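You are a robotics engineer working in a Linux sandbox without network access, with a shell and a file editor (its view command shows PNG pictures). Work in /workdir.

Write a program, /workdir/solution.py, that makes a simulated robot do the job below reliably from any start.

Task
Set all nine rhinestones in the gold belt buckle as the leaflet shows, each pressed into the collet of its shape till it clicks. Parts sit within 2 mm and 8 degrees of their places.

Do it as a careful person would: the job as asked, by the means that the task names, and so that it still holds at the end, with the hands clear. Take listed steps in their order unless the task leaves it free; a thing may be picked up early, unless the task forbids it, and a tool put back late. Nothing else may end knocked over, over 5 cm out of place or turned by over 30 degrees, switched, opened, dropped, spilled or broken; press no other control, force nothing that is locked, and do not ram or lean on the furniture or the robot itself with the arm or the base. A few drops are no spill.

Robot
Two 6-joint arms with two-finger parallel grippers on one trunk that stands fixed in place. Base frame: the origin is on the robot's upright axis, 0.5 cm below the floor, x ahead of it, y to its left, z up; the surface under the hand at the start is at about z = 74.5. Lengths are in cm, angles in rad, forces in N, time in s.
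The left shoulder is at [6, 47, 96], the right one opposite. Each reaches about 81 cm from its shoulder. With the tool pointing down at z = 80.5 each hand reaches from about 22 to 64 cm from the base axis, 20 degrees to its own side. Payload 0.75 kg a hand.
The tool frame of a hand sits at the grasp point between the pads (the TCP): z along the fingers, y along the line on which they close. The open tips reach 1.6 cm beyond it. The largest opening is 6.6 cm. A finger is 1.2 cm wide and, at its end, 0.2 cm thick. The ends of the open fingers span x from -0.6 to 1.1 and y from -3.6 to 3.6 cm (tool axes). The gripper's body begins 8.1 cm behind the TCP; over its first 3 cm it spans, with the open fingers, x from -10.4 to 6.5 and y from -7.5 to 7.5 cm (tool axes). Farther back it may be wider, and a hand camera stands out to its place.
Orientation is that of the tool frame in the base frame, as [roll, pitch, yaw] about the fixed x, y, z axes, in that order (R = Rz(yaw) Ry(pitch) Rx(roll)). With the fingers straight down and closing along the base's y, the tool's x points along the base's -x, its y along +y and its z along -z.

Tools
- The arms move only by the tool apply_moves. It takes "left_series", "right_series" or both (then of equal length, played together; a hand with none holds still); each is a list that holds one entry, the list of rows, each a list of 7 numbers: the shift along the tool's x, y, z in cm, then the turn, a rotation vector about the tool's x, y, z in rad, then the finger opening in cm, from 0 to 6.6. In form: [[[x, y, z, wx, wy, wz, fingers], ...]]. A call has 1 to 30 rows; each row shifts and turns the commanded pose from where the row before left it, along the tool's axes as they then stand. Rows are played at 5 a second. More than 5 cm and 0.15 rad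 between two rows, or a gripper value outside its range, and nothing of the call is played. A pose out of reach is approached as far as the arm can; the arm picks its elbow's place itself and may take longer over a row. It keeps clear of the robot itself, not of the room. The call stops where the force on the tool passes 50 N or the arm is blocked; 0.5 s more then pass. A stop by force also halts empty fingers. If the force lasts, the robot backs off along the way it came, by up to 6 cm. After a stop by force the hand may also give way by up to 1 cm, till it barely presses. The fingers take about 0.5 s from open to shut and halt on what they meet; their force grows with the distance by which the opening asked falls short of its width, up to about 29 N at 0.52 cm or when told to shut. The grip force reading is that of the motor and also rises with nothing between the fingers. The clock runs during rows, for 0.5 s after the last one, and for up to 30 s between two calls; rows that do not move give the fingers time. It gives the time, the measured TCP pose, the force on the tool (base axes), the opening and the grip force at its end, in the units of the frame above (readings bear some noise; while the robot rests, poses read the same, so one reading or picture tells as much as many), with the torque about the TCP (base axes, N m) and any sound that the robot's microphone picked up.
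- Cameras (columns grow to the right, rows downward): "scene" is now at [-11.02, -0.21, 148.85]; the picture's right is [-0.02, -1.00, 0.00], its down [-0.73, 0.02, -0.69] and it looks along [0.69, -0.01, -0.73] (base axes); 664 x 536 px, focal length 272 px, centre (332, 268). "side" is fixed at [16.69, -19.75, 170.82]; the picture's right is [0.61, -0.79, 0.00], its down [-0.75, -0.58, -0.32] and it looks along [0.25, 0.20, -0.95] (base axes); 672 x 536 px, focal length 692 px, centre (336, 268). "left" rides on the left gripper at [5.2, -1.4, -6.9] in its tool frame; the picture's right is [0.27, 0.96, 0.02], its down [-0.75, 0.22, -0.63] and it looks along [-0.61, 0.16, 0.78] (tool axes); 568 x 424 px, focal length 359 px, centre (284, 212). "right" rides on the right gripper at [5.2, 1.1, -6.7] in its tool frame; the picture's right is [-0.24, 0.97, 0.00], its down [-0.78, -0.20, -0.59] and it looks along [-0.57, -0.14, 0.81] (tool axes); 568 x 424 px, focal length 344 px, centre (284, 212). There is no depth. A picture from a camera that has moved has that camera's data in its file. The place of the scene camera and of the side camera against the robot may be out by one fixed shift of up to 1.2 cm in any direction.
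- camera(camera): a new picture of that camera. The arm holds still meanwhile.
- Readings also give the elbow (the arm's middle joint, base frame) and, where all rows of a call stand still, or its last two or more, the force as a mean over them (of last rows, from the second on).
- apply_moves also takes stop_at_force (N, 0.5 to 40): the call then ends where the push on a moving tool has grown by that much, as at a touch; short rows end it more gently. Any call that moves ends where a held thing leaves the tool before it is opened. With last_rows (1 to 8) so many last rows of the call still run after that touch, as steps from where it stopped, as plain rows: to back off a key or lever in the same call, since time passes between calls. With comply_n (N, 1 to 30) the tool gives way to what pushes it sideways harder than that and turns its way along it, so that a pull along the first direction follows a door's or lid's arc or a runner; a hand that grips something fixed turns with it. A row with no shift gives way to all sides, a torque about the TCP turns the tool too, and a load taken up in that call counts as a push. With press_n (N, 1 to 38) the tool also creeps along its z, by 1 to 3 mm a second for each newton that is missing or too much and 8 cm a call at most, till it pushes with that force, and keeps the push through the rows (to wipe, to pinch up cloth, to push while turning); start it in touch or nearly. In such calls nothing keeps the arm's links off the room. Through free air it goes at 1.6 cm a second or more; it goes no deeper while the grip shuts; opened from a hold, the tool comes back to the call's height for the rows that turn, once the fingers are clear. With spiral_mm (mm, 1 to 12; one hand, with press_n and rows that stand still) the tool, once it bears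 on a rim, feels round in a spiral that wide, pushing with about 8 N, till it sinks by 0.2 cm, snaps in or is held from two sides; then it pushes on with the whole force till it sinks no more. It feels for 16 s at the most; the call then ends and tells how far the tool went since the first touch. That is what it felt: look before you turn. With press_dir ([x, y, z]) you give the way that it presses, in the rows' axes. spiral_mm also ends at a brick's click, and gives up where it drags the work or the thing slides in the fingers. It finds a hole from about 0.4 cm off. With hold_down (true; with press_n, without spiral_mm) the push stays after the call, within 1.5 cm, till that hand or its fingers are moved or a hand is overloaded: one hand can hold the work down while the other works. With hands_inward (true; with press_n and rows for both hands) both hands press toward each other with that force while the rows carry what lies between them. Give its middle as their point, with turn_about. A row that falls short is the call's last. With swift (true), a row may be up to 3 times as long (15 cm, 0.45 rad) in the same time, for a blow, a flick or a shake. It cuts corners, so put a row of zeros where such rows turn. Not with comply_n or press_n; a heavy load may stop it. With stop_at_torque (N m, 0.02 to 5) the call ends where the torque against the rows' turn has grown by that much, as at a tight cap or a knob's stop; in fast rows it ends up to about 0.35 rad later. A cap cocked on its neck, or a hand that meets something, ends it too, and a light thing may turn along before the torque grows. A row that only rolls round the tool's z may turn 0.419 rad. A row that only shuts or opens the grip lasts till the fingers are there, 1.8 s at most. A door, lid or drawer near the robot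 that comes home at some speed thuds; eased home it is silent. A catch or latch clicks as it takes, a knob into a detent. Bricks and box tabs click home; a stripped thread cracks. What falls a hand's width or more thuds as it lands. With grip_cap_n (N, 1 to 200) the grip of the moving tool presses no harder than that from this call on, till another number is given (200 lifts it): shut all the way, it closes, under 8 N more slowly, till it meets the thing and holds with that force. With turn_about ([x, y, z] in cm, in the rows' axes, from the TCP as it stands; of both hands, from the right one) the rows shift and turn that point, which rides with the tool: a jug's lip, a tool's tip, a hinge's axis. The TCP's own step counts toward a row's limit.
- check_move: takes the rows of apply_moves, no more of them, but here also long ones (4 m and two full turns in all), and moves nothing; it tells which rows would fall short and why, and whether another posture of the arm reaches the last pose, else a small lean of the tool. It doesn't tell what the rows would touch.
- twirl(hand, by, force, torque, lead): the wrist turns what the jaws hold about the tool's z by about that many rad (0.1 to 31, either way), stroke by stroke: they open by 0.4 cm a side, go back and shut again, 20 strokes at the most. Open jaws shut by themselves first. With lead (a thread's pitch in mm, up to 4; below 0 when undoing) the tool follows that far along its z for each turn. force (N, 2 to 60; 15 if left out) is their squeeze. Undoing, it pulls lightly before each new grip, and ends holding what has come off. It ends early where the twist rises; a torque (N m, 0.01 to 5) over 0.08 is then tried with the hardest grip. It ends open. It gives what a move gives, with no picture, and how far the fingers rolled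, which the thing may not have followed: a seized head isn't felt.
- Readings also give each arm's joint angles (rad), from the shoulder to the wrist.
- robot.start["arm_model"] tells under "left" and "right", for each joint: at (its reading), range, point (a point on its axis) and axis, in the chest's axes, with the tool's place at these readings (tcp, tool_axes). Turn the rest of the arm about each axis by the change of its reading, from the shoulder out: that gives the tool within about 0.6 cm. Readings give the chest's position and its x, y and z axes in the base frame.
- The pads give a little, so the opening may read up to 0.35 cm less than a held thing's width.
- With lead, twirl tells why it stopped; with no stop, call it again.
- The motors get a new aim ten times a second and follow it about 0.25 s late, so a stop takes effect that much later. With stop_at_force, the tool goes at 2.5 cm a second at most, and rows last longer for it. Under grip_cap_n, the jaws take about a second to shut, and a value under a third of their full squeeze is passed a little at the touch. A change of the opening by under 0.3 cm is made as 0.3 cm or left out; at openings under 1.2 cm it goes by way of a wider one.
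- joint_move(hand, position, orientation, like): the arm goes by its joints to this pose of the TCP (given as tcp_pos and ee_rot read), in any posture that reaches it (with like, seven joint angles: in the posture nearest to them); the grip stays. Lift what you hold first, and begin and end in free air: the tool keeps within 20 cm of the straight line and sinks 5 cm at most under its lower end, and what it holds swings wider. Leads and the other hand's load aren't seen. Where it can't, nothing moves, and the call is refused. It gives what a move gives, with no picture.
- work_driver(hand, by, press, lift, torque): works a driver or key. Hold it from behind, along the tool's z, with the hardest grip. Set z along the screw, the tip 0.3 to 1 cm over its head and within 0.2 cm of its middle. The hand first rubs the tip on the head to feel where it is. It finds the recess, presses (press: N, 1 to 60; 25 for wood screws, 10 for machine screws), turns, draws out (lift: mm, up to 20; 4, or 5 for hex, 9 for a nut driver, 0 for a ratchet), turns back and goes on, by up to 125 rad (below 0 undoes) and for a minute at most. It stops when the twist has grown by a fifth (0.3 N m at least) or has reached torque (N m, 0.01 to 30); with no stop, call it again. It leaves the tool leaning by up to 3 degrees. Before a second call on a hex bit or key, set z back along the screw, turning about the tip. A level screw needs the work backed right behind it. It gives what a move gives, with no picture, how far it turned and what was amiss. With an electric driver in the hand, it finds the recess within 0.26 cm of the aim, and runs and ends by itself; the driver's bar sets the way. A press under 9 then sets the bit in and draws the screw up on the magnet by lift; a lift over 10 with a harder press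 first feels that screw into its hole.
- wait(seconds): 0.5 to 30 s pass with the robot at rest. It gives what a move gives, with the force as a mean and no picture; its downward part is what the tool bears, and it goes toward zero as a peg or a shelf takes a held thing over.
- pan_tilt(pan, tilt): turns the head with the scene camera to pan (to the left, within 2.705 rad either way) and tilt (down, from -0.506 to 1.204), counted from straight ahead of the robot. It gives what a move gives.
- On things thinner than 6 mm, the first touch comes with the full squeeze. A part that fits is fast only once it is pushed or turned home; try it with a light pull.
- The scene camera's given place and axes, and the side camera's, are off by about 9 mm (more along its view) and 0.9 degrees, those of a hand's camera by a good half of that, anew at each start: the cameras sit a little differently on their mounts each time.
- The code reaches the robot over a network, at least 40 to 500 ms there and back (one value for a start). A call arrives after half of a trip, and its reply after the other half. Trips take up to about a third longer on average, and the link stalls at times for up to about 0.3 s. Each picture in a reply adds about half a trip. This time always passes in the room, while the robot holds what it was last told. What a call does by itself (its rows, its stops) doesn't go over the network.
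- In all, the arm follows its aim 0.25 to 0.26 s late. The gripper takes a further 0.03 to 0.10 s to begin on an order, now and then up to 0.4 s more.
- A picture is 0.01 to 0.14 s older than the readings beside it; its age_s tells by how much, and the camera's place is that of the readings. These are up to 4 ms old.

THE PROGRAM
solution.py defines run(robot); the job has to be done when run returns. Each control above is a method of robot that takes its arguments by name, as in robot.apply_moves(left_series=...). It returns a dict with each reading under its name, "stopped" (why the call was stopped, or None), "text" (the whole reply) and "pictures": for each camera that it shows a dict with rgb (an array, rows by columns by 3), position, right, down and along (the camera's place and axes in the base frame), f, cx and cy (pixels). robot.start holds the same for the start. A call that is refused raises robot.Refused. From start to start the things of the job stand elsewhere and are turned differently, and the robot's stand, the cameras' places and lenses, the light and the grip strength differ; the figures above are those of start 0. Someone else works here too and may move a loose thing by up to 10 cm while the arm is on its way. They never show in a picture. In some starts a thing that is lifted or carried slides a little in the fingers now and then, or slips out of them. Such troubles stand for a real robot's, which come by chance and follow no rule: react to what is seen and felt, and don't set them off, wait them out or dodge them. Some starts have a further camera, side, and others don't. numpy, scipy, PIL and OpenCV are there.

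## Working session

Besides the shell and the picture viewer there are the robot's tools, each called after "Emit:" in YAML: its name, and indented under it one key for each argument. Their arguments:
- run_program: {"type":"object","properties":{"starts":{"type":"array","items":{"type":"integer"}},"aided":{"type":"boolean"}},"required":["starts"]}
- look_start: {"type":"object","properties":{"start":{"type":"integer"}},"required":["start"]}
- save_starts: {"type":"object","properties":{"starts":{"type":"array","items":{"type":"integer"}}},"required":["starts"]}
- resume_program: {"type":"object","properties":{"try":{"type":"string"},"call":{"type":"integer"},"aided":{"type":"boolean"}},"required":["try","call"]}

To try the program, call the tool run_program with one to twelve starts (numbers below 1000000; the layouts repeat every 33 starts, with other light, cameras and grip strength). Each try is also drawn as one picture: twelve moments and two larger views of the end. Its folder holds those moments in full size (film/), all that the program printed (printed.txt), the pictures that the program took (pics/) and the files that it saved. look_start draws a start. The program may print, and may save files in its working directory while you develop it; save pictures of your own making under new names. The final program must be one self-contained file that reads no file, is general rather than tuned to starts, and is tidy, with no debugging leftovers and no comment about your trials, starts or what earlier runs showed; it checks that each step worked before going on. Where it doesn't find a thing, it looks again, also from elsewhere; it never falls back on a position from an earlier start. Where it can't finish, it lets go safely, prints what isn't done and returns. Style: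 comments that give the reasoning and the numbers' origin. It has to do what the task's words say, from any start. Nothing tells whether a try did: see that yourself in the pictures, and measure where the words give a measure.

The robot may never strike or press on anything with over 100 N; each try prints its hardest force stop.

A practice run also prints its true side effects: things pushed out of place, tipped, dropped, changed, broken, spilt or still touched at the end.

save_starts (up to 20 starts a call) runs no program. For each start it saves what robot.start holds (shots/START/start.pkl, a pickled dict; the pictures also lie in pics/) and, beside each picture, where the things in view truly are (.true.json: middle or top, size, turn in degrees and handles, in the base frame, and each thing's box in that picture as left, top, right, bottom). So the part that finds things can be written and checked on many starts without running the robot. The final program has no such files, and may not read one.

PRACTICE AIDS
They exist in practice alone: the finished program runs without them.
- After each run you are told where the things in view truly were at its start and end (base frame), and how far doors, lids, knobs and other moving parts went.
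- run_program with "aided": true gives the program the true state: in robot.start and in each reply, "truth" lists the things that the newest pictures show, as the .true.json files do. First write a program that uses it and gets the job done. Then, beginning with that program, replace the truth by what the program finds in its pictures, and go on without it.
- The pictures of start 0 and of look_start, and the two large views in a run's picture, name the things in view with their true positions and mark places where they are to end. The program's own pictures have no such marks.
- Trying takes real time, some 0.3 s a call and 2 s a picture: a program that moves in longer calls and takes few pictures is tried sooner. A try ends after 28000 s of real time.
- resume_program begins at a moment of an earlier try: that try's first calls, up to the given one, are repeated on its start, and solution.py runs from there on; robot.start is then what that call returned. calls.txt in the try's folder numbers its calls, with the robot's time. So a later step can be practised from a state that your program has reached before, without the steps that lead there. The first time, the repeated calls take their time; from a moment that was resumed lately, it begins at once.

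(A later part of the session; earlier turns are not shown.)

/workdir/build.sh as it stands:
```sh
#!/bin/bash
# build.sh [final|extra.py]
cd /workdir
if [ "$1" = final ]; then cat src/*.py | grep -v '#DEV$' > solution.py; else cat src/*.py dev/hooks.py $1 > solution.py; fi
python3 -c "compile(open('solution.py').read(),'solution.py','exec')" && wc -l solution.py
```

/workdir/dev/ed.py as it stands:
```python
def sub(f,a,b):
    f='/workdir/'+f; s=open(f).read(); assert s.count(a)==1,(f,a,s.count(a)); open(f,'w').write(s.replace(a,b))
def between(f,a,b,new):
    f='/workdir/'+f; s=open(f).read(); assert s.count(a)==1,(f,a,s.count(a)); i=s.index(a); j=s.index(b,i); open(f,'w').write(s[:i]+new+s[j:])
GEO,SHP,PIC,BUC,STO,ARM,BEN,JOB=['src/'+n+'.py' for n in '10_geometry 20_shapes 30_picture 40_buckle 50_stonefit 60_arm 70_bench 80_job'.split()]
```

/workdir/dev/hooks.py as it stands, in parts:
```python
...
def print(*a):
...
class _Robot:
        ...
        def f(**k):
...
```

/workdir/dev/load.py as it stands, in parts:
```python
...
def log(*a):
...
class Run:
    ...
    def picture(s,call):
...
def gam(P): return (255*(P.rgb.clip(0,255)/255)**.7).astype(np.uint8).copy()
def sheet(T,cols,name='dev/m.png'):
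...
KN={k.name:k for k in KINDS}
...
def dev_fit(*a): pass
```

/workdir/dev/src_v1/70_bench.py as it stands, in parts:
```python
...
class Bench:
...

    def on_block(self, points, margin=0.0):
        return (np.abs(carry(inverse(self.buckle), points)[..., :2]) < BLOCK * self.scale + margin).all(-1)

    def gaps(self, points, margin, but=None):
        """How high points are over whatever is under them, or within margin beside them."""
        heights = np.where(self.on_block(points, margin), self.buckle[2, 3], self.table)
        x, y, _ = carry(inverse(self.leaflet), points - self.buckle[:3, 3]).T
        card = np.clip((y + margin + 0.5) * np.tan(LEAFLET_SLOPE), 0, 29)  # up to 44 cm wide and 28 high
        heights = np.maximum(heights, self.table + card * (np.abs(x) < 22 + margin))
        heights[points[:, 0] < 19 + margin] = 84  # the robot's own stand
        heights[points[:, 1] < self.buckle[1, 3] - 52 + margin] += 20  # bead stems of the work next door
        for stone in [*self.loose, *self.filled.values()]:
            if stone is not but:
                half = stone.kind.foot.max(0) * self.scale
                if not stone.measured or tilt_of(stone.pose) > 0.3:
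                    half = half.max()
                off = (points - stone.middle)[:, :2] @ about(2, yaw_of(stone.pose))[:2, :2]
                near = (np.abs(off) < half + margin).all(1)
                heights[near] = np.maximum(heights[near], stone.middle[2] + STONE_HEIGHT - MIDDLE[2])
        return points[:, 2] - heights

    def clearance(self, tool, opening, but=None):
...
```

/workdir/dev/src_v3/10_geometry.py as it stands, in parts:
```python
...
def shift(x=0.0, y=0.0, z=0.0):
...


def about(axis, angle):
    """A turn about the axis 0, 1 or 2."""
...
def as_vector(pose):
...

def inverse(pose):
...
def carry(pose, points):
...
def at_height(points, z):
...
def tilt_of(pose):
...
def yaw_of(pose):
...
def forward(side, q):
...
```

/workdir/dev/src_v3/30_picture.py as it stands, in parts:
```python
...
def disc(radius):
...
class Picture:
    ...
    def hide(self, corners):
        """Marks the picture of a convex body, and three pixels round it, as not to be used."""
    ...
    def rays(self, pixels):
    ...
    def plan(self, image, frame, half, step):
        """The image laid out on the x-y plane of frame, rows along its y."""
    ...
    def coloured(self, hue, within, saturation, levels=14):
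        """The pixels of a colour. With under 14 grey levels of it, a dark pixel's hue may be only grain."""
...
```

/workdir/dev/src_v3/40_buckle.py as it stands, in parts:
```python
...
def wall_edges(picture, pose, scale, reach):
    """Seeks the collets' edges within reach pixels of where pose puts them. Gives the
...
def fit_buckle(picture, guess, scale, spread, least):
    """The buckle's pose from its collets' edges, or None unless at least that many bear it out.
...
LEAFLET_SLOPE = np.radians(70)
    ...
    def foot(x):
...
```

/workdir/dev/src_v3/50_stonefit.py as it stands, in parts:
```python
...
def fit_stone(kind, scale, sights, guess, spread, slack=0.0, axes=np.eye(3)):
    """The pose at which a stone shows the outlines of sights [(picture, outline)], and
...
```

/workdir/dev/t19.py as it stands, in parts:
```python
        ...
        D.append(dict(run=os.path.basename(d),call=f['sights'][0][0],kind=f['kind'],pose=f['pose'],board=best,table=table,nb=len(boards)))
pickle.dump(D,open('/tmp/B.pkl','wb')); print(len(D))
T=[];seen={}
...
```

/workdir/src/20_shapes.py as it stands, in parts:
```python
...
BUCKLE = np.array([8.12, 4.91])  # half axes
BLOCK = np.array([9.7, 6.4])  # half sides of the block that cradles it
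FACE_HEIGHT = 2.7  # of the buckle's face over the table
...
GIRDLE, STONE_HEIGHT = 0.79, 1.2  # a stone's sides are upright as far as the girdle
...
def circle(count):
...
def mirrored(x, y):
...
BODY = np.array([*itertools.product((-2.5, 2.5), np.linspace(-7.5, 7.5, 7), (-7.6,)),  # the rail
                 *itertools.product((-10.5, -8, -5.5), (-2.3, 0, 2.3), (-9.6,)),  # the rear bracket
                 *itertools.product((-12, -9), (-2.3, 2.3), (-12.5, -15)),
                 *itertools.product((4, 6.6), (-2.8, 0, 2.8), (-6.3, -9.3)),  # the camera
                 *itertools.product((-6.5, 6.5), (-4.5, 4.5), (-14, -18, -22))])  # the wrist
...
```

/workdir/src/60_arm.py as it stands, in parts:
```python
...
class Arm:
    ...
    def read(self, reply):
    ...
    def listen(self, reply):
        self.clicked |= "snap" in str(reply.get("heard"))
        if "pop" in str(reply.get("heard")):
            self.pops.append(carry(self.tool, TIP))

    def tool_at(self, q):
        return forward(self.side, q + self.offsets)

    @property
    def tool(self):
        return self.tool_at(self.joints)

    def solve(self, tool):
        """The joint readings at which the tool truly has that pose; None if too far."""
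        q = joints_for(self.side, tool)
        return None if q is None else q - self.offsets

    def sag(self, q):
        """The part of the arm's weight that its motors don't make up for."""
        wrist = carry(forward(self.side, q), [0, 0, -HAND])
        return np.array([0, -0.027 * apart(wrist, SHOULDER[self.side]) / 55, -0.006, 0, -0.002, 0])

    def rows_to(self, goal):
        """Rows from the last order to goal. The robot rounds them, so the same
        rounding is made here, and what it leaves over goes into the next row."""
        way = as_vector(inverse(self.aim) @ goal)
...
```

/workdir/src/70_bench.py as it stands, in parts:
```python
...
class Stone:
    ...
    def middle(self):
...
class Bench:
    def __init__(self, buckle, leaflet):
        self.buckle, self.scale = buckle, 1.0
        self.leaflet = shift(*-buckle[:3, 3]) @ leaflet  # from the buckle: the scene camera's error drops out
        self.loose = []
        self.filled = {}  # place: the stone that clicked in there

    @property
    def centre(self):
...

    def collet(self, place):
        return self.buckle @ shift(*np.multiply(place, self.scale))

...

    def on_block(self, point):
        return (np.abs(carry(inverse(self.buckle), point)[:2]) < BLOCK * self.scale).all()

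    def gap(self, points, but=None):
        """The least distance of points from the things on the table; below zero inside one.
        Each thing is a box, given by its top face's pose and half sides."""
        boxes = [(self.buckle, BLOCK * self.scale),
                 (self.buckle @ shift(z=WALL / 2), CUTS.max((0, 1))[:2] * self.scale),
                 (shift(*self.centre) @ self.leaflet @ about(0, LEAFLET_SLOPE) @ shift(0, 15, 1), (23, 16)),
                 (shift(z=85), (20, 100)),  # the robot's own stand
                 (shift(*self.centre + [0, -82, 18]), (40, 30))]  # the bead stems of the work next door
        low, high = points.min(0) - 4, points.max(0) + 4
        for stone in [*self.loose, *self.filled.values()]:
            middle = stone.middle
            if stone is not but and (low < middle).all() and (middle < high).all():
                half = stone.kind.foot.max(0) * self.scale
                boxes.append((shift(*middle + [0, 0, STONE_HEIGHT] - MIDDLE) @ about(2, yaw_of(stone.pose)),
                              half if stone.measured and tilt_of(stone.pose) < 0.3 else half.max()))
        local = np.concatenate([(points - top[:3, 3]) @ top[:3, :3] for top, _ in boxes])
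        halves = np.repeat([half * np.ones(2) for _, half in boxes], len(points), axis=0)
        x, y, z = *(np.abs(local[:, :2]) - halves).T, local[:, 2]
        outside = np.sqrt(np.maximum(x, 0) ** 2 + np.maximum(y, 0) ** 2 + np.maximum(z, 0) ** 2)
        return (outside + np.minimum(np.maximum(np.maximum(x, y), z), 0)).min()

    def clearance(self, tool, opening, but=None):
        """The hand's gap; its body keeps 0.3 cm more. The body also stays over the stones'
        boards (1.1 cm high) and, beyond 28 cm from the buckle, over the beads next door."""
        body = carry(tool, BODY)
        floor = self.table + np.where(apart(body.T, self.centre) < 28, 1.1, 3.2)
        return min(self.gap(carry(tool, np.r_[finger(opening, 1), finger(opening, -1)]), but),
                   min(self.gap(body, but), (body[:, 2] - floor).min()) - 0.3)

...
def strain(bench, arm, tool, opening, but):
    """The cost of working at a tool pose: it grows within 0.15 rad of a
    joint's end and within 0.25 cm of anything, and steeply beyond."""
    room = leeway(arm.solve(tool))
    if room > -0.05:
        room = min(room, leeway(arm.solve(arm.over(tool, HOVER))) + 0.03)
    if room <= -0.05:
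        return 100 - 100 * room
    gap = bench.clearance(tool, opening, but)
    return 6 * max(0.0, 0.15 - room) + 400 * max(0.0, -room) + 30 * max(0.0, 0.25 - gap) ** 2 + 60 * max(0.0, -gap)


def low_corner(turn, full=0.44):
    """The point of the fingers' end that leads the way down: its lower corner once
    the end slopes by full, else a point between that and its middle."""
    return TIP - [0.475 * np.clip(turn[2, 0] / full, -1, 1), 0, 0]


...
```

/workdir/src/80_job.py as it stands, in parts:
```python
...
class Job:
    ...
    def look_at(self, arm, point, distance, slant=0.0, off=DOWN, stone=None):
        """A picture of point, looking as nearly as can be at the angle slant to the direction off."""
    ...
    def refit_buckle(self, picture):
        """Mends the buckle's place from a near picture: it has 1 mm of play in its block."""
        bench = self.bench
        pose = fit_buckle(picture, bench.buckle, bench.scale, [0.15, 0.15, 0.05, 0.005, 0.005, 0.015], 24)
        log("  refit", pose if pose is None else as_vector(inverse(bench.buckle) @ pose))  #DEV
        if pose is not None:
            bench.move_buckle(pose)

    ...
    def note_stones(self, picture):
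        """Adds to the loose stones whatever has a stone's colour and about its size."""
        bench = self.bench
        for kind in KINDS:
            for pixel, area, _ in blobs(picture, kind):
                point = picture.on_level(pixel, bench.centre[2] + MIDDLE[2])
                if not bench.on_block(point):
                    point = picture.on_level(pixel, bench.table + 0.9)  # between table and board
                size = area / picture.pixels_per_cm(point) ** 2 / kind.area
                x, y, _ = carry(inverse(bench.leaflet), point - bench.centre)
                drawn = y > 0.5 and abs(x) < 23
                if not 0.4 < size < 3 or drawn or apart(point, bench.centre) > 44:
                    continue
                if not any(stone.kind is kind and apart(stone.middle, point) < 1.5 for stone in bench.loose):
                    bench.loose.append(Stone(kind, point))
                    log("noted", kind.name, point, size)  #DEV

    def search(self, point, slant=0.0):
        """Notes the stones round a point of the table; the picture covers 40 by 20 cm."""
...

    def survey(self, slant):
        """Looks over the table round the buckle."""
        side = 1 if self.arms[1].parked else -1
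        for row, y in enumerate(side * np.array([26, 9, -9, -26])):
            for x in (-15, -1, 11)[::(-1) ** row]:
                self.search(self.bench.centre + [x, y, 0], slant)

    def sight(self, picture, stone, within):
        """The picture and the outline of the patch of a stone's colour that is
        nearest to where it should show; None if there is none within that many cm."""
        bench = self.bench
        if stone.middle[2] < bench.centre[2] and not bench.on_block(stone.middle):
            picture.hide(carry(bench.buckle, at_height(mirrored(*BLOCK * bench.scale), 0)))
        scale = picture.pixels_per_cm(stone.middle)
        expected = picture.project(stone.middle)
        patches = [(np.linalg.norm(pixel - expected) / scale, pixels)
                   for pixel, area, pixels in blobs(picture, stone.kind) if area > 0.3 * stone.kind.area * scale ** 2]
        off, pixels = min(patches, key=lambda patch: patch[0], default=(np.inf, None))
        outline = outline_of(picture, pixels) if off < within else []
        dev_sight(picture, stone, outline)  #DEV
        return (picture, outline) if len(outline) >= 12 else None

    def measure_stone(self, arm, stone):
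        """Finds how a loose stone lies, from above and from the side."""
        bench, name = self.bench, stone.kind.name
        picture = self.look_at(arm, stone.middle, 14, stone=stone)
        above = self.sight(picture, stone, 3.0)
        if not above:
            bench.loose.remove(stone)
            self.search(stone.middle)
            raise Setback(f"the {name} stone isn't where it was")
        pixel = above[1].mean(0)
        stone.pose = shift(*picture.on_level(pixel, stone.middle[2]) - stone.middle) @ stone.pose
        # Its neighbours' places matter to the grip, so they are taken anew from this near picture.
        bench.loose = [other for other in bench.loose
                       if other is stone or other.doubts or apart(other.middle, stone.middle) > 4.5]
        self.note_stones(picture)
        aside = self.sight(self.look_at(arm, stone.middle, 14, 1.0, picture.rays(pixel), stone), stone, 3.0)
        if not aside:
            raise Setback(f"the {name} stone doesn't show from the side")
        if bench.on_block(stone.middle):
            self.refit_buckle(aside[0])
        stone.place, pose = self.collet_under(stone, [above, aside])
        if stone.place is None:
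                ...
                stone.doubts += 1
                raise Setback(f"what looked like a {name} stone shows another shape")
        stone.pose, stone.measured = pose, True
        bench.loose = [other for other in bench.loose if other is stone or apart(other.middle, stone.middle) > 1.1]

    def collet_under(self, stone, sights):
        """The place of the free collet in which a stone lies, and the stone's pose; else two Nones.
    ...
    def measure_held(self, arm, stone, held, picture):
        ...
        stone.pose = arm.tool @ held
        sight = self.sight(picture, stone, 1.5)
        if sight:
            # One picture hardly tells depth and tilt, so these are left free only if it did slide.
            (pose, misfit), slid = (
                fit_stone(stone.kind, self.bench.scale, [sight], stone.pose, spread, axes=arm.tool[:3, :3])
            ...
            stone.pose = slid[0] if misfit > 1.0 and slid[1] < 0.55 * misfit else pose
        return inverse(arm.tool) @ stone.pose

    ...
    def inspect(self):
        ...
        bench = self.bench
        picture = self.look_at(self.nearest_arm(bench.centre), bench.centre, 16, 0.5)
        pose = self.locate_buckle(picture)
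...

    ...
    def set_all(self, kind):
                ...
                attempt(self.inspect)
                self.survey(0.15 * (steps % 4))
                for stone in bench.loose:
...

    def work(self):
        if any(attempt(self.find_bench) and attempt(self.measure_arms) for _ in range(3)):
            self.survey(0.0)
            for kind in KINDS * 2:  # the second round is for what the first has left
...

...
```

```bash
cd /workdir && w(){ awk -F'[][]' -v a=$2 -v b=$3 '$2>=a && $2<=b' runs/018_start$1/log.txt | grep -vE "fit_buckle|lying|calibrated|no view|$4" | cut -c1-175; echo; }; w 3 130 146 "settle|relay"; w 16 122 137 "relay|settle 0"; w 4 318 337 "settle|press [58] |press 1"; w 0 137 156 "settle"; w 7 267 284 settle;  w 14 172 190 settle; grep -E "refit|seated|held |CLICK" runs/018_start10/log.txt | awk '{printf "%s ", ($2=="refit")?($3=="None"?"N":"ok"):($2=="CLICK"?"|":substr($2,1,1))}'
```

```text
[136] measure square green [37.28 -6.26 73.79] tilt 0.0 misfit 0.316 | err [-0.22 -0.16 -0.01] -0.0 true tilt 0
[136] direct 0.305 right (3.519, 0) lean 24.0
[140] before square green [37.27 -6.17 73.78] tilt 0.0 misfit 0.533 | err [-0.23 -0.07 -0.02] 0.1 true tilt 0
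[142] gripped 1.62 1.72 0.964 [ 0.069 -0.027 -0.019] [-2.76 -5.6   1.33] [ 1.044  1.058  0.934 -0.313  1.415 -0.778]

[122]   press 8 [ 2.95 -3.82 10.29] [ 0.143 -0.066 -0.155]
[123]   press 11 [-1.31  0.88 10.86] [ 0.119 -0.015 -0.156]
[124]   press 14 [-0.6  -0.04 14.43] [ 0.114 -0.008 -0.157]
[125]   press 17 [-0.66  0.33 18.8 ] [ 0.101  0.008 -0.167]
[126]   press 20 [-1.27  0.76 20.39] [ 0.101  0.018 -0.177]
[127] TEXT heard: snap
[127]   press 23 [-1.87  1.02 23.26] [ 0.091  0.008 -0.267]
[128] CLICK oblong red (0, 0)
[130]   TRUE [-0.36 -0.2  -0.04] yaw -0.7 tilt 0 [76.4, 77.7]
[130] == advance square green [42.337 -1.811 74.535] t 302.1
[132] noted round pink [37.709 -2.376 74.535] 1.118
[134] measure square green [42.19 -1.84 74.22] tilt 0.0 misfit 0.303 | err [ 0.49  0.16 -0.08] 1.5 true tilt 0
[134] direct 1.248 left (-3.519, 0) lean 36.0
[137]   settle 1 [0.124 0.011 0.31 ] [  4.   7.  -5.   2. -12.  11.] 9.26

[318]   refit [ 0.009 -0.019  0.014  0.     0.    -0.001]
[318] seated pointed purple [50.7   1.14 77.33] tilt 0.0 misfit 1.11 | err [0.8  0.24 0.03] -1.5 true tilt 0
[318] in collet 0.016 0.043 0.116 -0.023 1.11
[318] pressing left 0.327 18.908
[322]   refit None
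[324]   touch [ 0.06  -0.014 -0.015] 1.37
[330]   press 20 [ 0.67 -0.4  22.91] [ 0.022  0.082 -0.125]
[331]   press 23 [-0.33 -0.57 28.44] [ 0.043  0.068 -0.141]
[332]   press 26 [ 2.54 -2.82 28.93] [ 0.043  0.068 -0.141]
[333]   press 29 [ 1.94 -2.15 36.17] [ 0.053  0.069 -0.142]
[334]   press 32 [ 2.85 -3.01 37.51] [ 0.053  0.069 -0.142]
[335]   press 35 [ 5.44 -4.73 42.48] [ 0.063  0.054 -0.148]

[137]   TRUE [-12.92   4.65  -2.77] yaw 79.2 tilt 0 [74.5, 75.7]
[137] == advance square green [39.97  -3.272 75.357] t 334.2
[141] noted square green [37.243 -8.832 75.357] 1.122
[141] PRINT Setback: the square green stone isn't where it was
[141] == advance square green [37.243 -8.832 75.357] t 340.5
[143] noted round pink [40.754 -9.608 75.357] 1.303
[145] measure square green [37.37 -8.82 75.12] tilt 0.0 misfit 0.21 | err [-2.73 -5.82  0.02] 2.6 true tilt 0
[145] direct 0.0 right (-3.519, 0) lean 6.0
[150] before square green [37.32 -8.82 75.11] tilt 0.0 misfit 0.457 | err [-2.78 -5.82  0.01] 2.9 true tilt 0
[153] gripped 1.66 1.765 0.996 [-0.005 -0.028 -0.05 ] [-2.94 -3.88  0.91] [0.848 0.76  1.435 0.093 0.943 1.522]

[267]   TRUE [ 0.51  0.06 -0.11] yaw -0.7 tilt 0 [76.4, 77.7]
[267] == advance pointed purple [ 52.132 -15.729  74.695] t 683.5
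[273] noted pointed purple [ 55.187 -23.248  74.695] 1.325
[273] PRINT Setback: the pointed purple stone isn't where it was
[273] == advance pointed purple [ 55.187 -23.248  74.695] t 699.6
[275] noted oblong red [ 42.85  -27.779  74.695] 0.553
[277] measure pointed purple [ 55.18 -23.07  74.57] tilt 151.5 misfit 0.956 | err [-0.42 -0.07  0.17] 7.6 true tilt 128
[277] relay left [(np.float64(214.3), array([ 5.57,  0.52,  0.17, -0.  ,  0.1 ,  0.9 ])), (np.float64(214.3), array([ 2.43, -0.52, -0.17,  0.  ,  0.1 ,  0.9 ])), (np.float64(2
[277] relay right [(np.float64(14.3), array([ 5.57,  0.52,  0.17, -0.  ,  0.1 ,  0.9 ])), (np.float64(14.3), array([5.57, 0.52, 0.17, 0.  , 0.1 , 0.9 ])), (np.float64(14.3), a
[280] before pointed purple [ 55.13 -23.05  74.57] tilt 151.5 misfit 1.508 | err [-0.47 -0.05  0.17] 7.4 true tilt 128
[284] gripped 1.35 1.677 1.226 [ 0.03  -0.017  0.044] [-3.83 -2.85  3.5 ] [ 0.635  0.815  1.477 -0.779  0.697 -1.186]

[172]   TRUE [ 0.11 -0.13  0.07] yaw -0.0 tilt 0 [76.2, 77.4]
[172] == advance square green [ 52.141 -27.277  74.387] t 457.9
[178] noted square green [ 44.944 -21.48   74.387] 1.034
[178] PRINT Setback: the square green stone isn't where it was
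[178] == advance square green [ 44.944 -21.48   74.387] t 472.6
[182] measure square green [ 44.76 -21.4   74.17] tilt 0.0 misfit 0.283 | err [ 0.16  0.1  -0.03] 0.9 true tilt 0
[182] direct 0.963 right (3.519, 0) lean 36.0
[186] before square green [ 44.73 -21.41  74.17] tilt 0.0 misfit 0.183 | err [ 0.13  0.09 -0.03] 0.6 true tilt 0
[190] gripped 1.54 1.656 0.919 [0.031 0.051 0.096] [-2.   -2.58  1.3 ] [ 0.811  0.875  1.386 -0.56   1.246 -0.863]

h ok ok s ok | h ok ok s ok | h ok ok s ok | h ok ok s N | h N ok s N | h N ok s N | h N ok s N | h ok N s N | h N N s N | 
```

```bash
cd /workdir && awk -F'[][]' '$2>=143 && $2<=148' runs/018_start3/log.txt | cut -c1-170 | grep -v TEXT; awk -F'[][]' '$2>=135 && $2<=150' runs/018_start16/log.txt | grep -E "settle|direct|gripped" | cut -c1-170; python3 - <<'E'
exec(open('dev/load.py').read())
R=Run('018_start16'); o=[x for x in R.L['orders'] if x[0]==137][0]
T=forward('left',o[3]+R.L['arms']['left'][0]); print(o[3],o[4]); print(T); print('table',R.buckle[2,3]-2.7,R.buckle[:3,3])
b=Bench(R.buckle,shift(*R.buckle[:3,3])@R.leaflet); B=carry(T,BODY); g=[b.gap(p[None]) for p in B]
for i in np.argsort(g)[:4]: print(BODY[i],B[i],g[i])
# refit failures
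for name in ['018_start10','018_start4']:
    R=Run(name); b=Bench(R.buckle,R.leaflet); b.scale=R.scale; import re
    out=[]
    for l in open(R.dir+'/log.txt'):
        m=re.match(r'\[(\d+)\] CLICK (.*) (\(.*\))',l)
        if m: S=Stone(KN[m[2]],np.zeros(3)); S.pose=b.collet(eval(m[3])); b.filled[eval(m[3])]=S
        m=re.match(r'\[(\d+)\]   refit None',l)
        if m:
            P=R.picture(int(m[1]))
            for S in b.filled.values(): P.hide(carry(S.pose,1.05*b.scale*S.kind.corners))
            p=fit_buckle(P,b.buckle,b.scale,[0.15, 0.15, 0.05, 0.005, 0.005, 0.015],8)
            out.append((int(m[1]),len(wall_edges(P,b.buckle,b.scale,3)[0]),None if p is None else as_vector(inverse(b.buckle)@p)[:2].round(2).tolist()))
    print(out)
E
```

```text
[145]   settle 0 [-0.03  -0.199 -0.078] [-2.  1.  3.  3. -6.  0.] 0.54
[146]   settle 1 [ 0.045  0.008 -0.006] [ 0.  3. -3.  1. -7.  1.] 0.64
[147] held square green [50.56 -1.51 77.66] tilt 0.2 misfit 1.312 | err [-0.24 -0.11 -0.04] 0.3 true tilt 0
[147] slid square green [50.61 -1.51 77.61] tilt 11.7 misfit 0.635 | err [-0.19 -0.11 -0.09] -1.7 true tilt 0
[147]   moved in hand [-0.014  0.025  0.007  0.002  0.    -0.003] [-0.021  0.196 -0.028  0.205  0.016 -0.04 ]
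[147] fit_buckle 108 0.11 [ 0.016  0.049  0.017 -0.    -0.001 -0.005]
[147]   refit [ 0.016  0.049  0.017 -0.    -0.001 -0.005]
[136]   settle 0 [ 0.038 -0.053  0.193] [  1.   7. -12.   5.   2.   4.] 5.34
[137]   settle 1 [0.124 0.011 0.31 ] [  4.   7.  -5.   2. -12.  11.] 9.26
[145] direct 0.426 right (3.519, 0) lean 24.0
[148]   settle 0 [ 0.181 -0.012  0.077] [ 0.  5. -7.  0.  0.  0.] 1.18
[149]   settle 1 [ 0.032  0.066 -0.045] [ 0.  3. -1.  6. -3. -5.] 1.14
[-1.024  0.819  1.442  0.723  0.393  2.076] [-7.82 10.38  9.26]
[[ 0.673 -0.553  0.491 41.641]
 [-0.446 -0.833 -0.327 -1.387]
 [ 0.59   0.001 -0.807 76.968]
 [ 0.     0.     0.     1.   ]]
table 73.730017648852 [49.654  3.995 76.43 ]
[-12.    2.3 -15. ] [24.921  6.944 81.999] 4.920978052317501
[-2.5 -7.5 -7.6] [40.368  8.46  81.624] 5.561210341079246
[-12.    2.3 -12.5] [26.15   6.128 79.98 ] 6.149668554930898
[-2.5 -5.  -7.6] [38.986  6.376 81.625] 6.381156128236911
[(293, 12, [0.03, -0.06]), (358, 6, [0.06, -0.13]), (374, 18, [0.02, 0.01]), (404, 24, None), (418, 14, [0.09, 0.02]), (455, 10, None), (470, 0, None), (514, 16, [-0.04, 0.0]), (518, 0, None), (552, 0, None), (562, 4, None), (565, 0, None)]
[(322, 10, [-0.03, -0.06]), (403, 22, [0.04, -0.03]), (435, 4, None), (454, 12, [0.06, 0.0]), (486, 14, [-0.05, -0.07]), (500, 16, [-0.04, -0.02]), (504, 6, [-0.08, 0.03]), (537, 0, None), (551, 2, None), (554, 0, None)]
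```

```bash
cd /workdir && sed -n '136,139p' runs/018_start16/calls.txt | cut -c1-100; cat > solution.py <<'E'
import cv2, numpy as np
def run(robot):
    print(robot.start['left_tcp_pos'], robot.start['left_contact_force'], robot.start['left_wrist_torque'], robot.start['left_joint angles'])
    robot.pan_tilt(pan=0.2, tilt=1.1); T=[]
    for c in ('scene','side','left'):
        try: im=robot.camera(camera=c)['pictures'][c]['rgb']
        except Exception as e: continue
        im=(255*(np.asarray(im)/255)**.5).astype(np.uint8)
        if c=='scene': im=im[168:368,208:456]
        T.append(cv2.resize(im,(620,500),interpolation=cv2.INTER_CUBIC))
    cv2.imwrite('v.png',np.hstack(T)[:,:,::-1])
E
```

```text
136 319.8 s apply_moves
137 322.2 s apply_moves
138 324.2 s apply_moves
139 330.9 s apply_moves
```

Emit:
resume_program:
  try: "018_start16"
  call: 137

```text
start 16: the program ran to its end; ended at 324 s after 4 calls; force stops 0; side effects: the hand isn't clear of buckle square; picture: runs/019_start16/film.png
truly, at the start (base frame, cm): oblong red rhinestone middle [36.0, 4.0, 74.3], turned -167.0 degrees; square green rhinestone middle [39.7, -9.9, 74.3], turned -71.0 degrees; square green rhinestone middle [41.7, -2.0, 74.3], turned -125.0 degrees; pointed purple rhinestone middle [55.9, 14.3, 74.3], turned -53.0 degrees; pointed purple rhinestone middle [34.5, -11.8, 74.3], turned 101.0 degrees; round pink rhinestone middle [58.3, -0.6, 74.3], turned 129.0 degrees; round pink rhinestone middle [37.2, -2.6, 74.3], turned 34.0 degrees; round pink rhinestone middle [55.2, -13.9, 75.3], turned -139.0 degrees; round pink rhinestone middle [36.4, -6.7, 74.3], turned 116.0 degrees; faceted pink bead middle [44.5, -36.2, 75.4], turned -116.0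 degrees; stone board middle [51.5, -14.7, 74.1], turned -86.0 degrees; round cream bead middle [42.3, -40.9, 75.3], turned -116.0 degrees; gold spacer bead middle [49.0, -38.4, 75.1], turned -116.0 degrees; bead board middle [47.9, -40.7, 74.1], turned -116.0 degrees; gold spacer bead middle [46.8, -43.1, 75.1], turned -116.0 degrees; faceted blue bead middle [51.3, -45.2, 75.4], turned -116.0 degrees
truly, at the end (base frame, cm): oblong red rhinestone middle [49.3, 3.8, 77.0], turned 99.0 degrees; square green rhinestone middle [39.7, -9.9, 74.3], turned -71.0 degrees; square green rhinestone middle [41.7, -2.0, 74.3], turned -125.0 degrees; pointed purple rhinestone middle [55.9, 14.3, 74.3], turned -53.0 degrees; pointed purple rhinestone middle [34.5, -11.8, 74.3], turned 101.0 degrees; round pink rhinestone middle [58.3, -0.6, 74.3], turned 129.0 degrees; round pink rhinestone middle [37.2, -2.6, 74.3], turned 34.0 degrees; round pink rhinestone middle [55.2, -13.9, 75.3], turned -139.0 degrees; gold belt buckle middle [49.3, 3.8, 76.5], turned -81.0 degrees; stone board middle [51.5, -14.7, 74.1], turned -86.0 degrees; stone board middle [46.2, 23.5, 74.1], turned -35.0 degrees; leaflet middle [71.1, 5.2, 86.1], turned -79.0 degrees; round cream bead middle [42.3, -40.9, 75.3], turned -116.0 degrees; faceted pink bead middle [44.5, -36.2, 75.4], turned -116.0 degrees; gold spacer bead middle [46.8, -43.1, 75.1], turned -116.0 degrees; gold spacer bead middle [49.0, -38.4, 75.1], turned -116.0 degrees
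[41.35, -1.33, 76.81] [-8.3, 9.8, 9.6] [0.04, -0.11, 0.15] [1.025, 0.819, 0.0, 1.443, -0.723, 0.393, -2.079]
```

View /workdir/runs/019_start16/v.png

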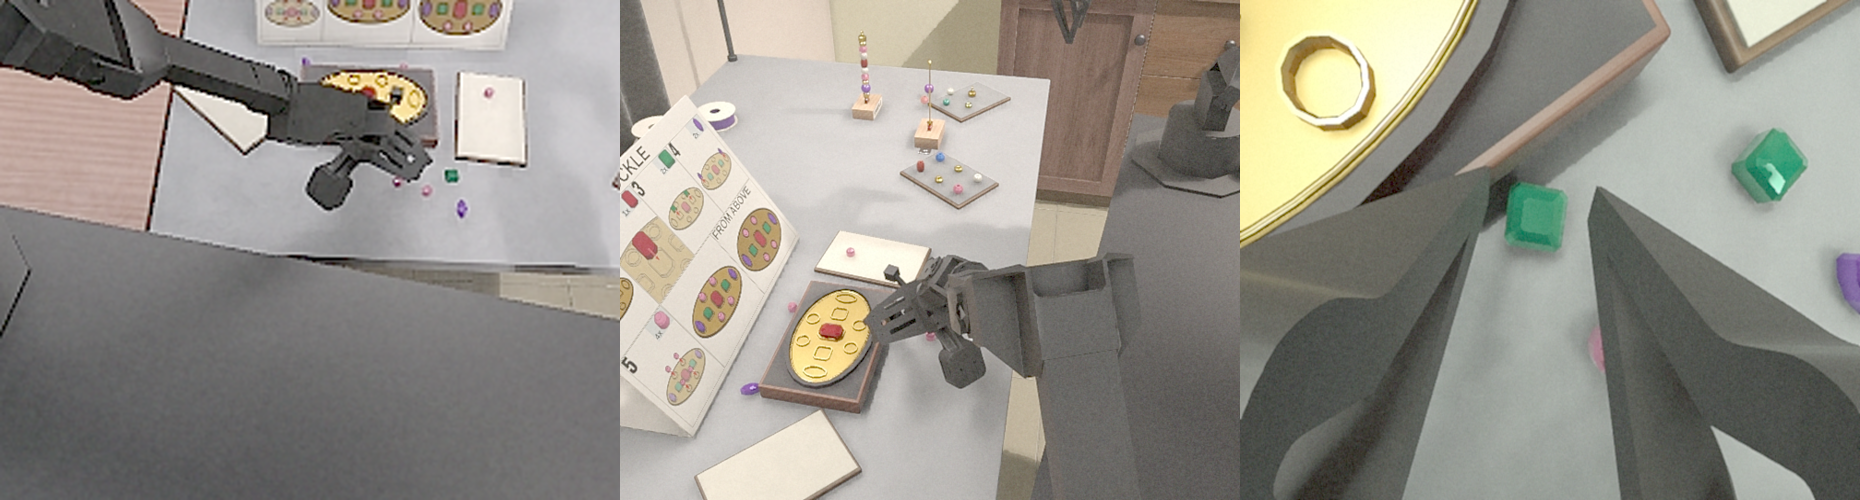

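```bash
cd /workdir && python3 - <<'E'
exec(open('dev/load.py').read())
for d in sorted(glob.glob('runs/01[68]_*')):
    if d.endswith('start0') or d in('runs/016_start7','runs/016_start16'): continue
    R=Run(os.path.basename(d)); F=[f for f in R.fits if f['tag'] in('held','slid') and f['truth']]
    mv=[np.array(l.split('[')[2].split(']')[0].split(),float) for l in open(d+'/log.txt') if 'moved in hand' in l]
    e=np.array([carry(f['pose'],[0,0,.61])-f['truth']['centre'] for f in F]); e-=np.median(e[::2],0); o=[]
    for i in range(0,len(F),2):
        h,s=F[i],F[i+1]
        if h['misfit']>.95 or np.abs(e[i]).max()>.16 or h['truth']['tilt']>4 or np.abs(mv[i//2][:3]).max()>.2: o.append(f"{h['sights'][0][0]} {h['kind'][-5:]} mis {h['misfit']:.2f}/{s['misfit']:.2f} mv {mv[i//2][:2].round(2)} e {e[i].round(2)} {e[i+1].round(2)} tilt {np.degrees(tilt_of(s['pose'])):.0f} true {h['truth']['tilt']}")
    print(d,len(F)//2,*o,sep='\n   ' if o else ' ')
E
```

```text
runs/016_start3
   11
   151 green mis 1.20/0.46 mv [-0.03  0.01] e [ 0.09  0.02 -0.05] [ 0.11  0.11 -0.24] tilt 6 true 0
   218 green mis 1.48/0.28 mv [ 0.01 -0.04] e [ 0.02 -0.02  0.16] [-0.04 -0.01 -0.07] tilt 4 true 0
runs/016_start8
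   13
   230 green mis 0.99/0.31 mv [-0.01 -0.05] e [0.11 0.06 0.05] [ 0.12 -0.01  0.02] tilt 1 true 1
   271 urple mis 0.96/0.31 mv [-0.03 -0.04] e [ 0.    0.06 -0.05] [-0.18  0.14 -0.27] tilt 5 true 0
   528  pink mis 0.99/0.28 mv [-0.01  0.03] e [-0.04 -0.02  0.04] [-0.07 -0.    0.01] tilt 6 true 0
   569  pink mis 1.19/0.07 mv [ 0.03 -0.01] e [-0.06  0.   -0.11] [-0.05  0.02 -0.13] tilt 1 true 0
   616  pink mis 1.16/0.15 mv [ 0.01 -0.04] e [-0.01 -0.    0.  ] [-0.01  0.04 -0.03] tilt 2 true 0
runs/018_start10
   9
   226 green mis 0.42/0.35 mv [-0.03 -0.01] e [ 0.21 -0.04  0.02] [ 0.18 -0.04  0.05] tilt 1 true 1
   503  pink mis 0.96/0.69 mv [0.01 0.  ] e [-0.03  0.01  0.  ] [-0.12  0.02 -0.14] tilt 4 true 1
runs/018_start11
   8
   99 g red mis 1.46/0.12 mv [-0.16  0.  ] e [0.02 0.16 0.19] [ 0.02 -0.02 -0.03] tilt 4 true 0
runs/018_start13 9
runs/018_start14
   9
   493  pink mis 0.28/0.03 mv [-0.  -0.1] e [ 0.05 -0.04  0.37] [0.03 0.02 0.21] tilt 4 true 1
runs/018_start15
   8
   101 g red mis 1.03/0.67 mv [ 0.05 -0.01] e [-0.08 -0.   -0.02] [-0.08 -0.06 -0.13] tilt 0 true 0
   411  pink mis 0.96/0.05 mv [0.03 0.05] e [6.77 0.2  1.17] [6.8  0.22 1.19] tilt 1 true 0
   479  pink mis 0.15/0.12 mv [-0.01 -0.09] e [-0.31  4.2   1.06] [-0.29  4.2   1.11] tilt 1 true 0
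runs/018_start16
   9
   275 urple mis 0.20/0.10 mv [0.04 0.36] e [0.03 0.01 0.06] [0.06 0.02 0.15] tilt 2 true 1
runs/018_start3
   10
   147 green mis 1.31/0.64 mv [-0.01  0.02] e [ 0.04  0.   -0.02] [ 0.09  0.01 -0.07] tilt 12 true 0
   170 green mis 1.11/0.22 mv [ 0.   -0.18] e [0.03 0.05 0.13] [ 0.02  0.07 -0.05] tilt 1 true 1
runs/018_start4
   9
   307 urple mis 0.43/0.21 mv [ 0.01 -0.02] e [0.05 0.02 0.17] [0.05 0.03 0.3 ] tilt 6 true 0
runs/018_start7
   9
   373  pink mis 0.98/0.95 mv [-0.03 -0.  ] e [-0.    0.04  0.01] [0.03 0.04 0.06] tilt 3 true 1
```

```bash
cd /workdir && python3 - <<'E'
exec(open('dev/ed.py').read())
sub(SHP,"BLOCK = np.array([9.7, 6.4])  # half sides of the block that cradles it","BLOCK = np.array([9.75, 6.45])  # half sides of the block that cradles it\nBOARD = 1.1  # the height of the boards on which some stones lie")
sub(BEN,"""        self.filled = {}  # place: the stone that clicked in there
""","""        self.filled = {}  # place: the stone that clicked in there
        self.boards = []  # boxes for those beside the stone last measured
""")
sub(BEN,"""                 (shift(*self.centre) @ self.leaflet @ about(0, LEAFLET_SLOPE) @ shift(0, 15, 1), (23, 16)),
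""","""                 (self.page @ shift(0, 15, 1), (23, 16)), *self.boards,
""")
sub(BEN,"""    def collet(self, place):""",'''    @property
    def page(self):
        """The pose of the leaflet's face, at the middle of its foot."""
        return shift(*self.centre) @ self.leaflet @ about(0, LEAFLET_SLOPE)

    def behind_page(self, eye, point):
        eye, point = carry(inverse(self.page), [eye, point])
        return point[2] < -0.2 and abs(eye[0] + (point[0] - eye[0]) * eye[2] / (eye[2] - point[2])) < 23

    def collet(self, place):''')
sub(BEN,"""    def on_block(self, point):
        return (np.abs(carry(inverse(self.buckle), point)[:2]) < BLOCK * self.scale).all()
""",'''    def on_block(self, points, margin=0.0):
        return (np.abs(carry(inverse(self.buckle), points)[..., :2]) < BLOCK * self.scale + margin).all(-1)

    def note_boards(self, picture, stone):
        """Finds the boards within 3 cm of a stone in a picture from above: they are of wood, and
        the table is grey. Each becomes a box that faces the stone from the board's nearest point."""
        step, frame = 0.05, shift(*stone.middle[:2], self.table + BOARD / 2)
        picture.hide(carry(stone.pose, stone.kind.corners * self.scale))
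        wood = picture.plan(picture.coloured(33, 30, 0.13, levels=6) & ~picture.hidden, frame, (3, 3), step) > 0.5
        wood &= ~self.on_block(carry(frame, at_height(np.indices(wood.shape).T * step - 3, 0)), 0.3)
        wood = cv2.morphologyEx(wood.astype(np.uint8), cv2.MORPH_OPEN, disc(1))
        self.boards = []
        for contour in cv2.findContours(wood, cv2.RETR_EXTERNAL, cv2.CHAIN_APPROX_NONE)[0]:
            patch = cv2.fillConvexPoly(np.zeros_like(wood), cv2.convexHull(contour), 1)
            points = np.argwhere(patch)[:, ::-1] * step - 3
            # The nearest point lies in the direction in which the whole patch is farthest off.
            distances = (points @ circle(120).T).min(0)
            if np.ptp(points, axis=0).max() > 1.2 and distances.max() > 0.3:
                facing = about(2, np.arctan2(*circle(120)[distances.argmax(), ::-1]))
                self.boards.append((frame @ facing @ shift(distances.max() + 2, 0, BOARD / 2), (2, 3)))
''')
sub(BEN,"boards (1.1 cm high) and,","boards and,")
sub(BEN,"< 28, 1.1, 3.2)","< 28, BOARD, 3.2)")
between(BEN,"    return 6 * max(0.0, 0.15 - room)","def low_corner","""    return (np.interp(room, [-0.05, 0, 0.15], [21, 0.9, 0])
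            + np.interp(gap, [-2, -0.15, 0, 0.12, 0.25, 0.6], [200, 14, 2.6, 1, 0.3, 0]))


""")
sub(BEN,"within 0.25 cm of anything","within 0.6 cm of anything")
sub(JOB,"""                x, y, _ = carry(inverse(bench.leaflet), point - bench.centre)
                drawn = y > 0.5 and abs(x) < 23
""","""                drawn = bench.behind_page(picture.pose[:3, 3], point)
""")
sub(JOB,"""        aside = self.sight(self.look_at(arm, stone.middle, 14, 1.0, picture.rays(pixel), stone), stone, 3.0)
""","""        slant = 0.75 if bench.on_block(stone.middle) else 1.0  # on the buckle, its neighbours would hide it
        aside = self.sight(self.look_at(arm, stone.middle, 14, slant, picture.rays(pixel), stone), stone, 3.0)
""")
sub(JOB,"""        stone.pose, stone.measured = pose, True
        bench.loose =""","""        stone.pose, stone.measured = pose, True
        bench.note_boards(picture, stone)
        if bench.boards: log("boards", [((b[:3, 3] - stone.middle) @ b[:3, 0] - 2, np.degrees(yaw_of(b))) for b, _ in bench.boards])  #DEV
        bench.loose =""")
sub(JOB,"0.005, 0.005, 0.015], 24)","0.005, 0.005, 0.015], 14)")
sub(JOB,"bench.centre, 16, 0.5)","bench.centre + [0, 0, STONE_HEIGHT], 15, 0.5)")
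between(JOB,"        if sight:\n            # One picture","        return inverse(arm.tool)",'''        # One picture hardly tells depth and tilt, so these are left free only where less doesn't fit.
        gripped, best = stone.pose, np.inf
        for spread, good in (([0.2, 0.05, 0.03, 0.01, 0.02, 0.02], 1.0), ([0.3, 0.05, 0.3, 0.01, 0.02, 0.02], 1.5),
                             ([0.3, 0.05, 0.3, 0.02, 0.2, 0.1], 0.0)):
            pose, misfit = fit_stone(stone.kind, self.bench.scale, [sight], gripped, spread, axes=arm.tool[:3, :3])
            dev_fit(self, "held", stone.kind, pose, [sight], misfit)  #DEV
            if misfit < 0.55 * best:
                stone.pose, best = pose, misfit
            if best < good:
                break
        log("  moved in hand", as_vector(inverse(gripped) @ stone.pose))  #DEV
''')
sub(JOB,"""        sight = self.sight(picture, stone, 1.5)
""","""        sight = self.sight(picture, stone, 1.5)
        if not sight:
            return held
""")
between(JOB,"    def survey(","    def sight(",'''    def survey(self, rows=(26, 9, -9, -26), slant=0.0):
        """Looks over the table round the buckle, along rows that far to its side."""
        side = 1 if self.arms[1].parked else -1
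        for row, y in enumerate(rows):
            for x in (-15, -1, 11)[::(-1) ** row]:
                self.search(self.bench.centre + [x, side * y, 0], slant)

''')
sub(JOB,"self.survey(0.15 * (steps % 4))","self.survey((36, 18, 0, -18, -36), 0.15 * (steps % 4))")
sub(JOB,"self.survey(0.0)","self.survey()")
E
cat > dev/t20.py <<'E'
exec(open('dev/load.py').read())
D=pickle.load(open('/tmp/B.pkl','rb')); Rs={}; n=0; T=[]
for x in D:
    R=Rs.setdefault(x['run'],None) or Run(x['run']); Rs[x['run']]=R
    b=Bench(R.buckle,shift(*R.buckle[:3,3])@R.leaflet); b.scale=R.scale; P=R.picture(x['call'])
    P.hide(carry(b.buckle, at_height(mirrored(*BLOCK * b.scale), 0)))
    S=Stone(KN[x['kind']],np.zeros(3)); S.pose=x['pose']; b.note_boards(P,S)
    got=[(round(float((B[:3,3]-S.middle)@B[:3,0]-2),2),round(float(np.degrees(yaw_of(B))))) for B,_ in b.boards]
    if any(g[0]<2.3 for g in got) or x['board'][0]<2.3:
        ok=got and x['board'][1] is not None and abs(min(got)[0]-x['board'][0])<.25 and np.cos(np.radians(min(got)[1]-x['board'][1]))>.985
        n+=bool(ok)
        if not ok:
            print(x['run'],x['call'],x['kind'],np.round(x['board'][0],2),x['board'][1] and round(x['board'][1]),got)
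            im=np.dstack([P.plan(gam(P)[...,c],shift(*x['pose'][:2,3],x['table']+.5),(4,4),0.04) for c in range(3)])[::-1].astype(np.uint8).copy(); cv2.putText(im,f"{x['run'][4:]} {x['call']}",(2,14),0,.5,(0,255,0),1); T.append(im)
print('ok',n)
if T: sheet(T[:16],8)
E
rm dev/m.png; python3 dev/t20.py
```

```text
018_start11 435 round pink 1.0 -172 [(0.69, -173)]
018_start11 445 round pink 1.2 -172 [(0.61, -173)]
018_start11 461 round pink 1.92 -172 [(0.62, -173)]
018_start11 507 round pink 2.53 -172 [(0.6, -170)]
018_start11 546 round pink 2.84 -172 [(0.64, -170)]
018_start11 562 round pink 3.14 -172 [(0.59, -170)]
018_start11 624 round pink 3.14 -172 [(0.62, -170)]
018_start11 636 round pink 3.14 -172 [(0.87, -170)]
018_start11 682 round pink 3.14 -172 [(0.86, -170)]
018_start11 720 round pink 3.25 -172 [(0.74, -170)]
018_start11 733 round pink 3.25 -172 [(0.75, -170)]
018_start11 779 round pink 3.55 -172 [(1.01, -170)]
018_start11 791 round pink 3.55 -172 [(1.03, -170)]
ok 8
```

```bash
cd /workdir && ./build.sh && python3 dev/feas.py 3 16 13 | cut -c1-200
```

```text
1682 solution.py
3
    [50.  2.] press [0.2, 0.3, 0.2, 0.2, 0.2, 0.2, 0.2, 0.3, 0.7] 11s
    square green[ 63. -21.] direct 119.2 relay 0.3 right roll 0 lean -21 gap 0.95 room 0.22 spare 0.90 tip [0.  0.  0.1] 2s then 0.3
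    pointed purple[60.  0.] direct 101.9 relay 12.0 right roll 9 lean -39 gap -0.00 room 0.00 spare 0.76 tip [-0.165 -0.118  0.73 ] 3s then 0.4
16
    [49.  6.] press [0.2, 0.2, 0.2, 0.2, 0.3, 0.2, 0.2, 0.2, 0.2] 12s
    pointed purple[56. 14.] direct 23.0 relay 1.3 left roll 1 lean -17 gap 0.25 room 0.20 spare 0.84 tip [0.137 0.026 0.205] 2s then 0.2
    round pink[58. -1.] direct 92.4 relay 4.2 right roll 19 lean -25 gap 0.12 room 0.00 spare 0.90 tip [0.052 0.007 0.422] 3s then 0.2
13
    [45.  4.] press [0.2, 0.2, 0.2, 0.2, 0.2, 0.2, 0.2, 0.2, 0.2] 9s
    square green[44. 15.] direct 38.6 relay 1.1 left roll 0 lean 15 gap 0.25 room 0.32 spare 0.89 tip [-0.029  0.069  0.101] 3s then 0.2
```

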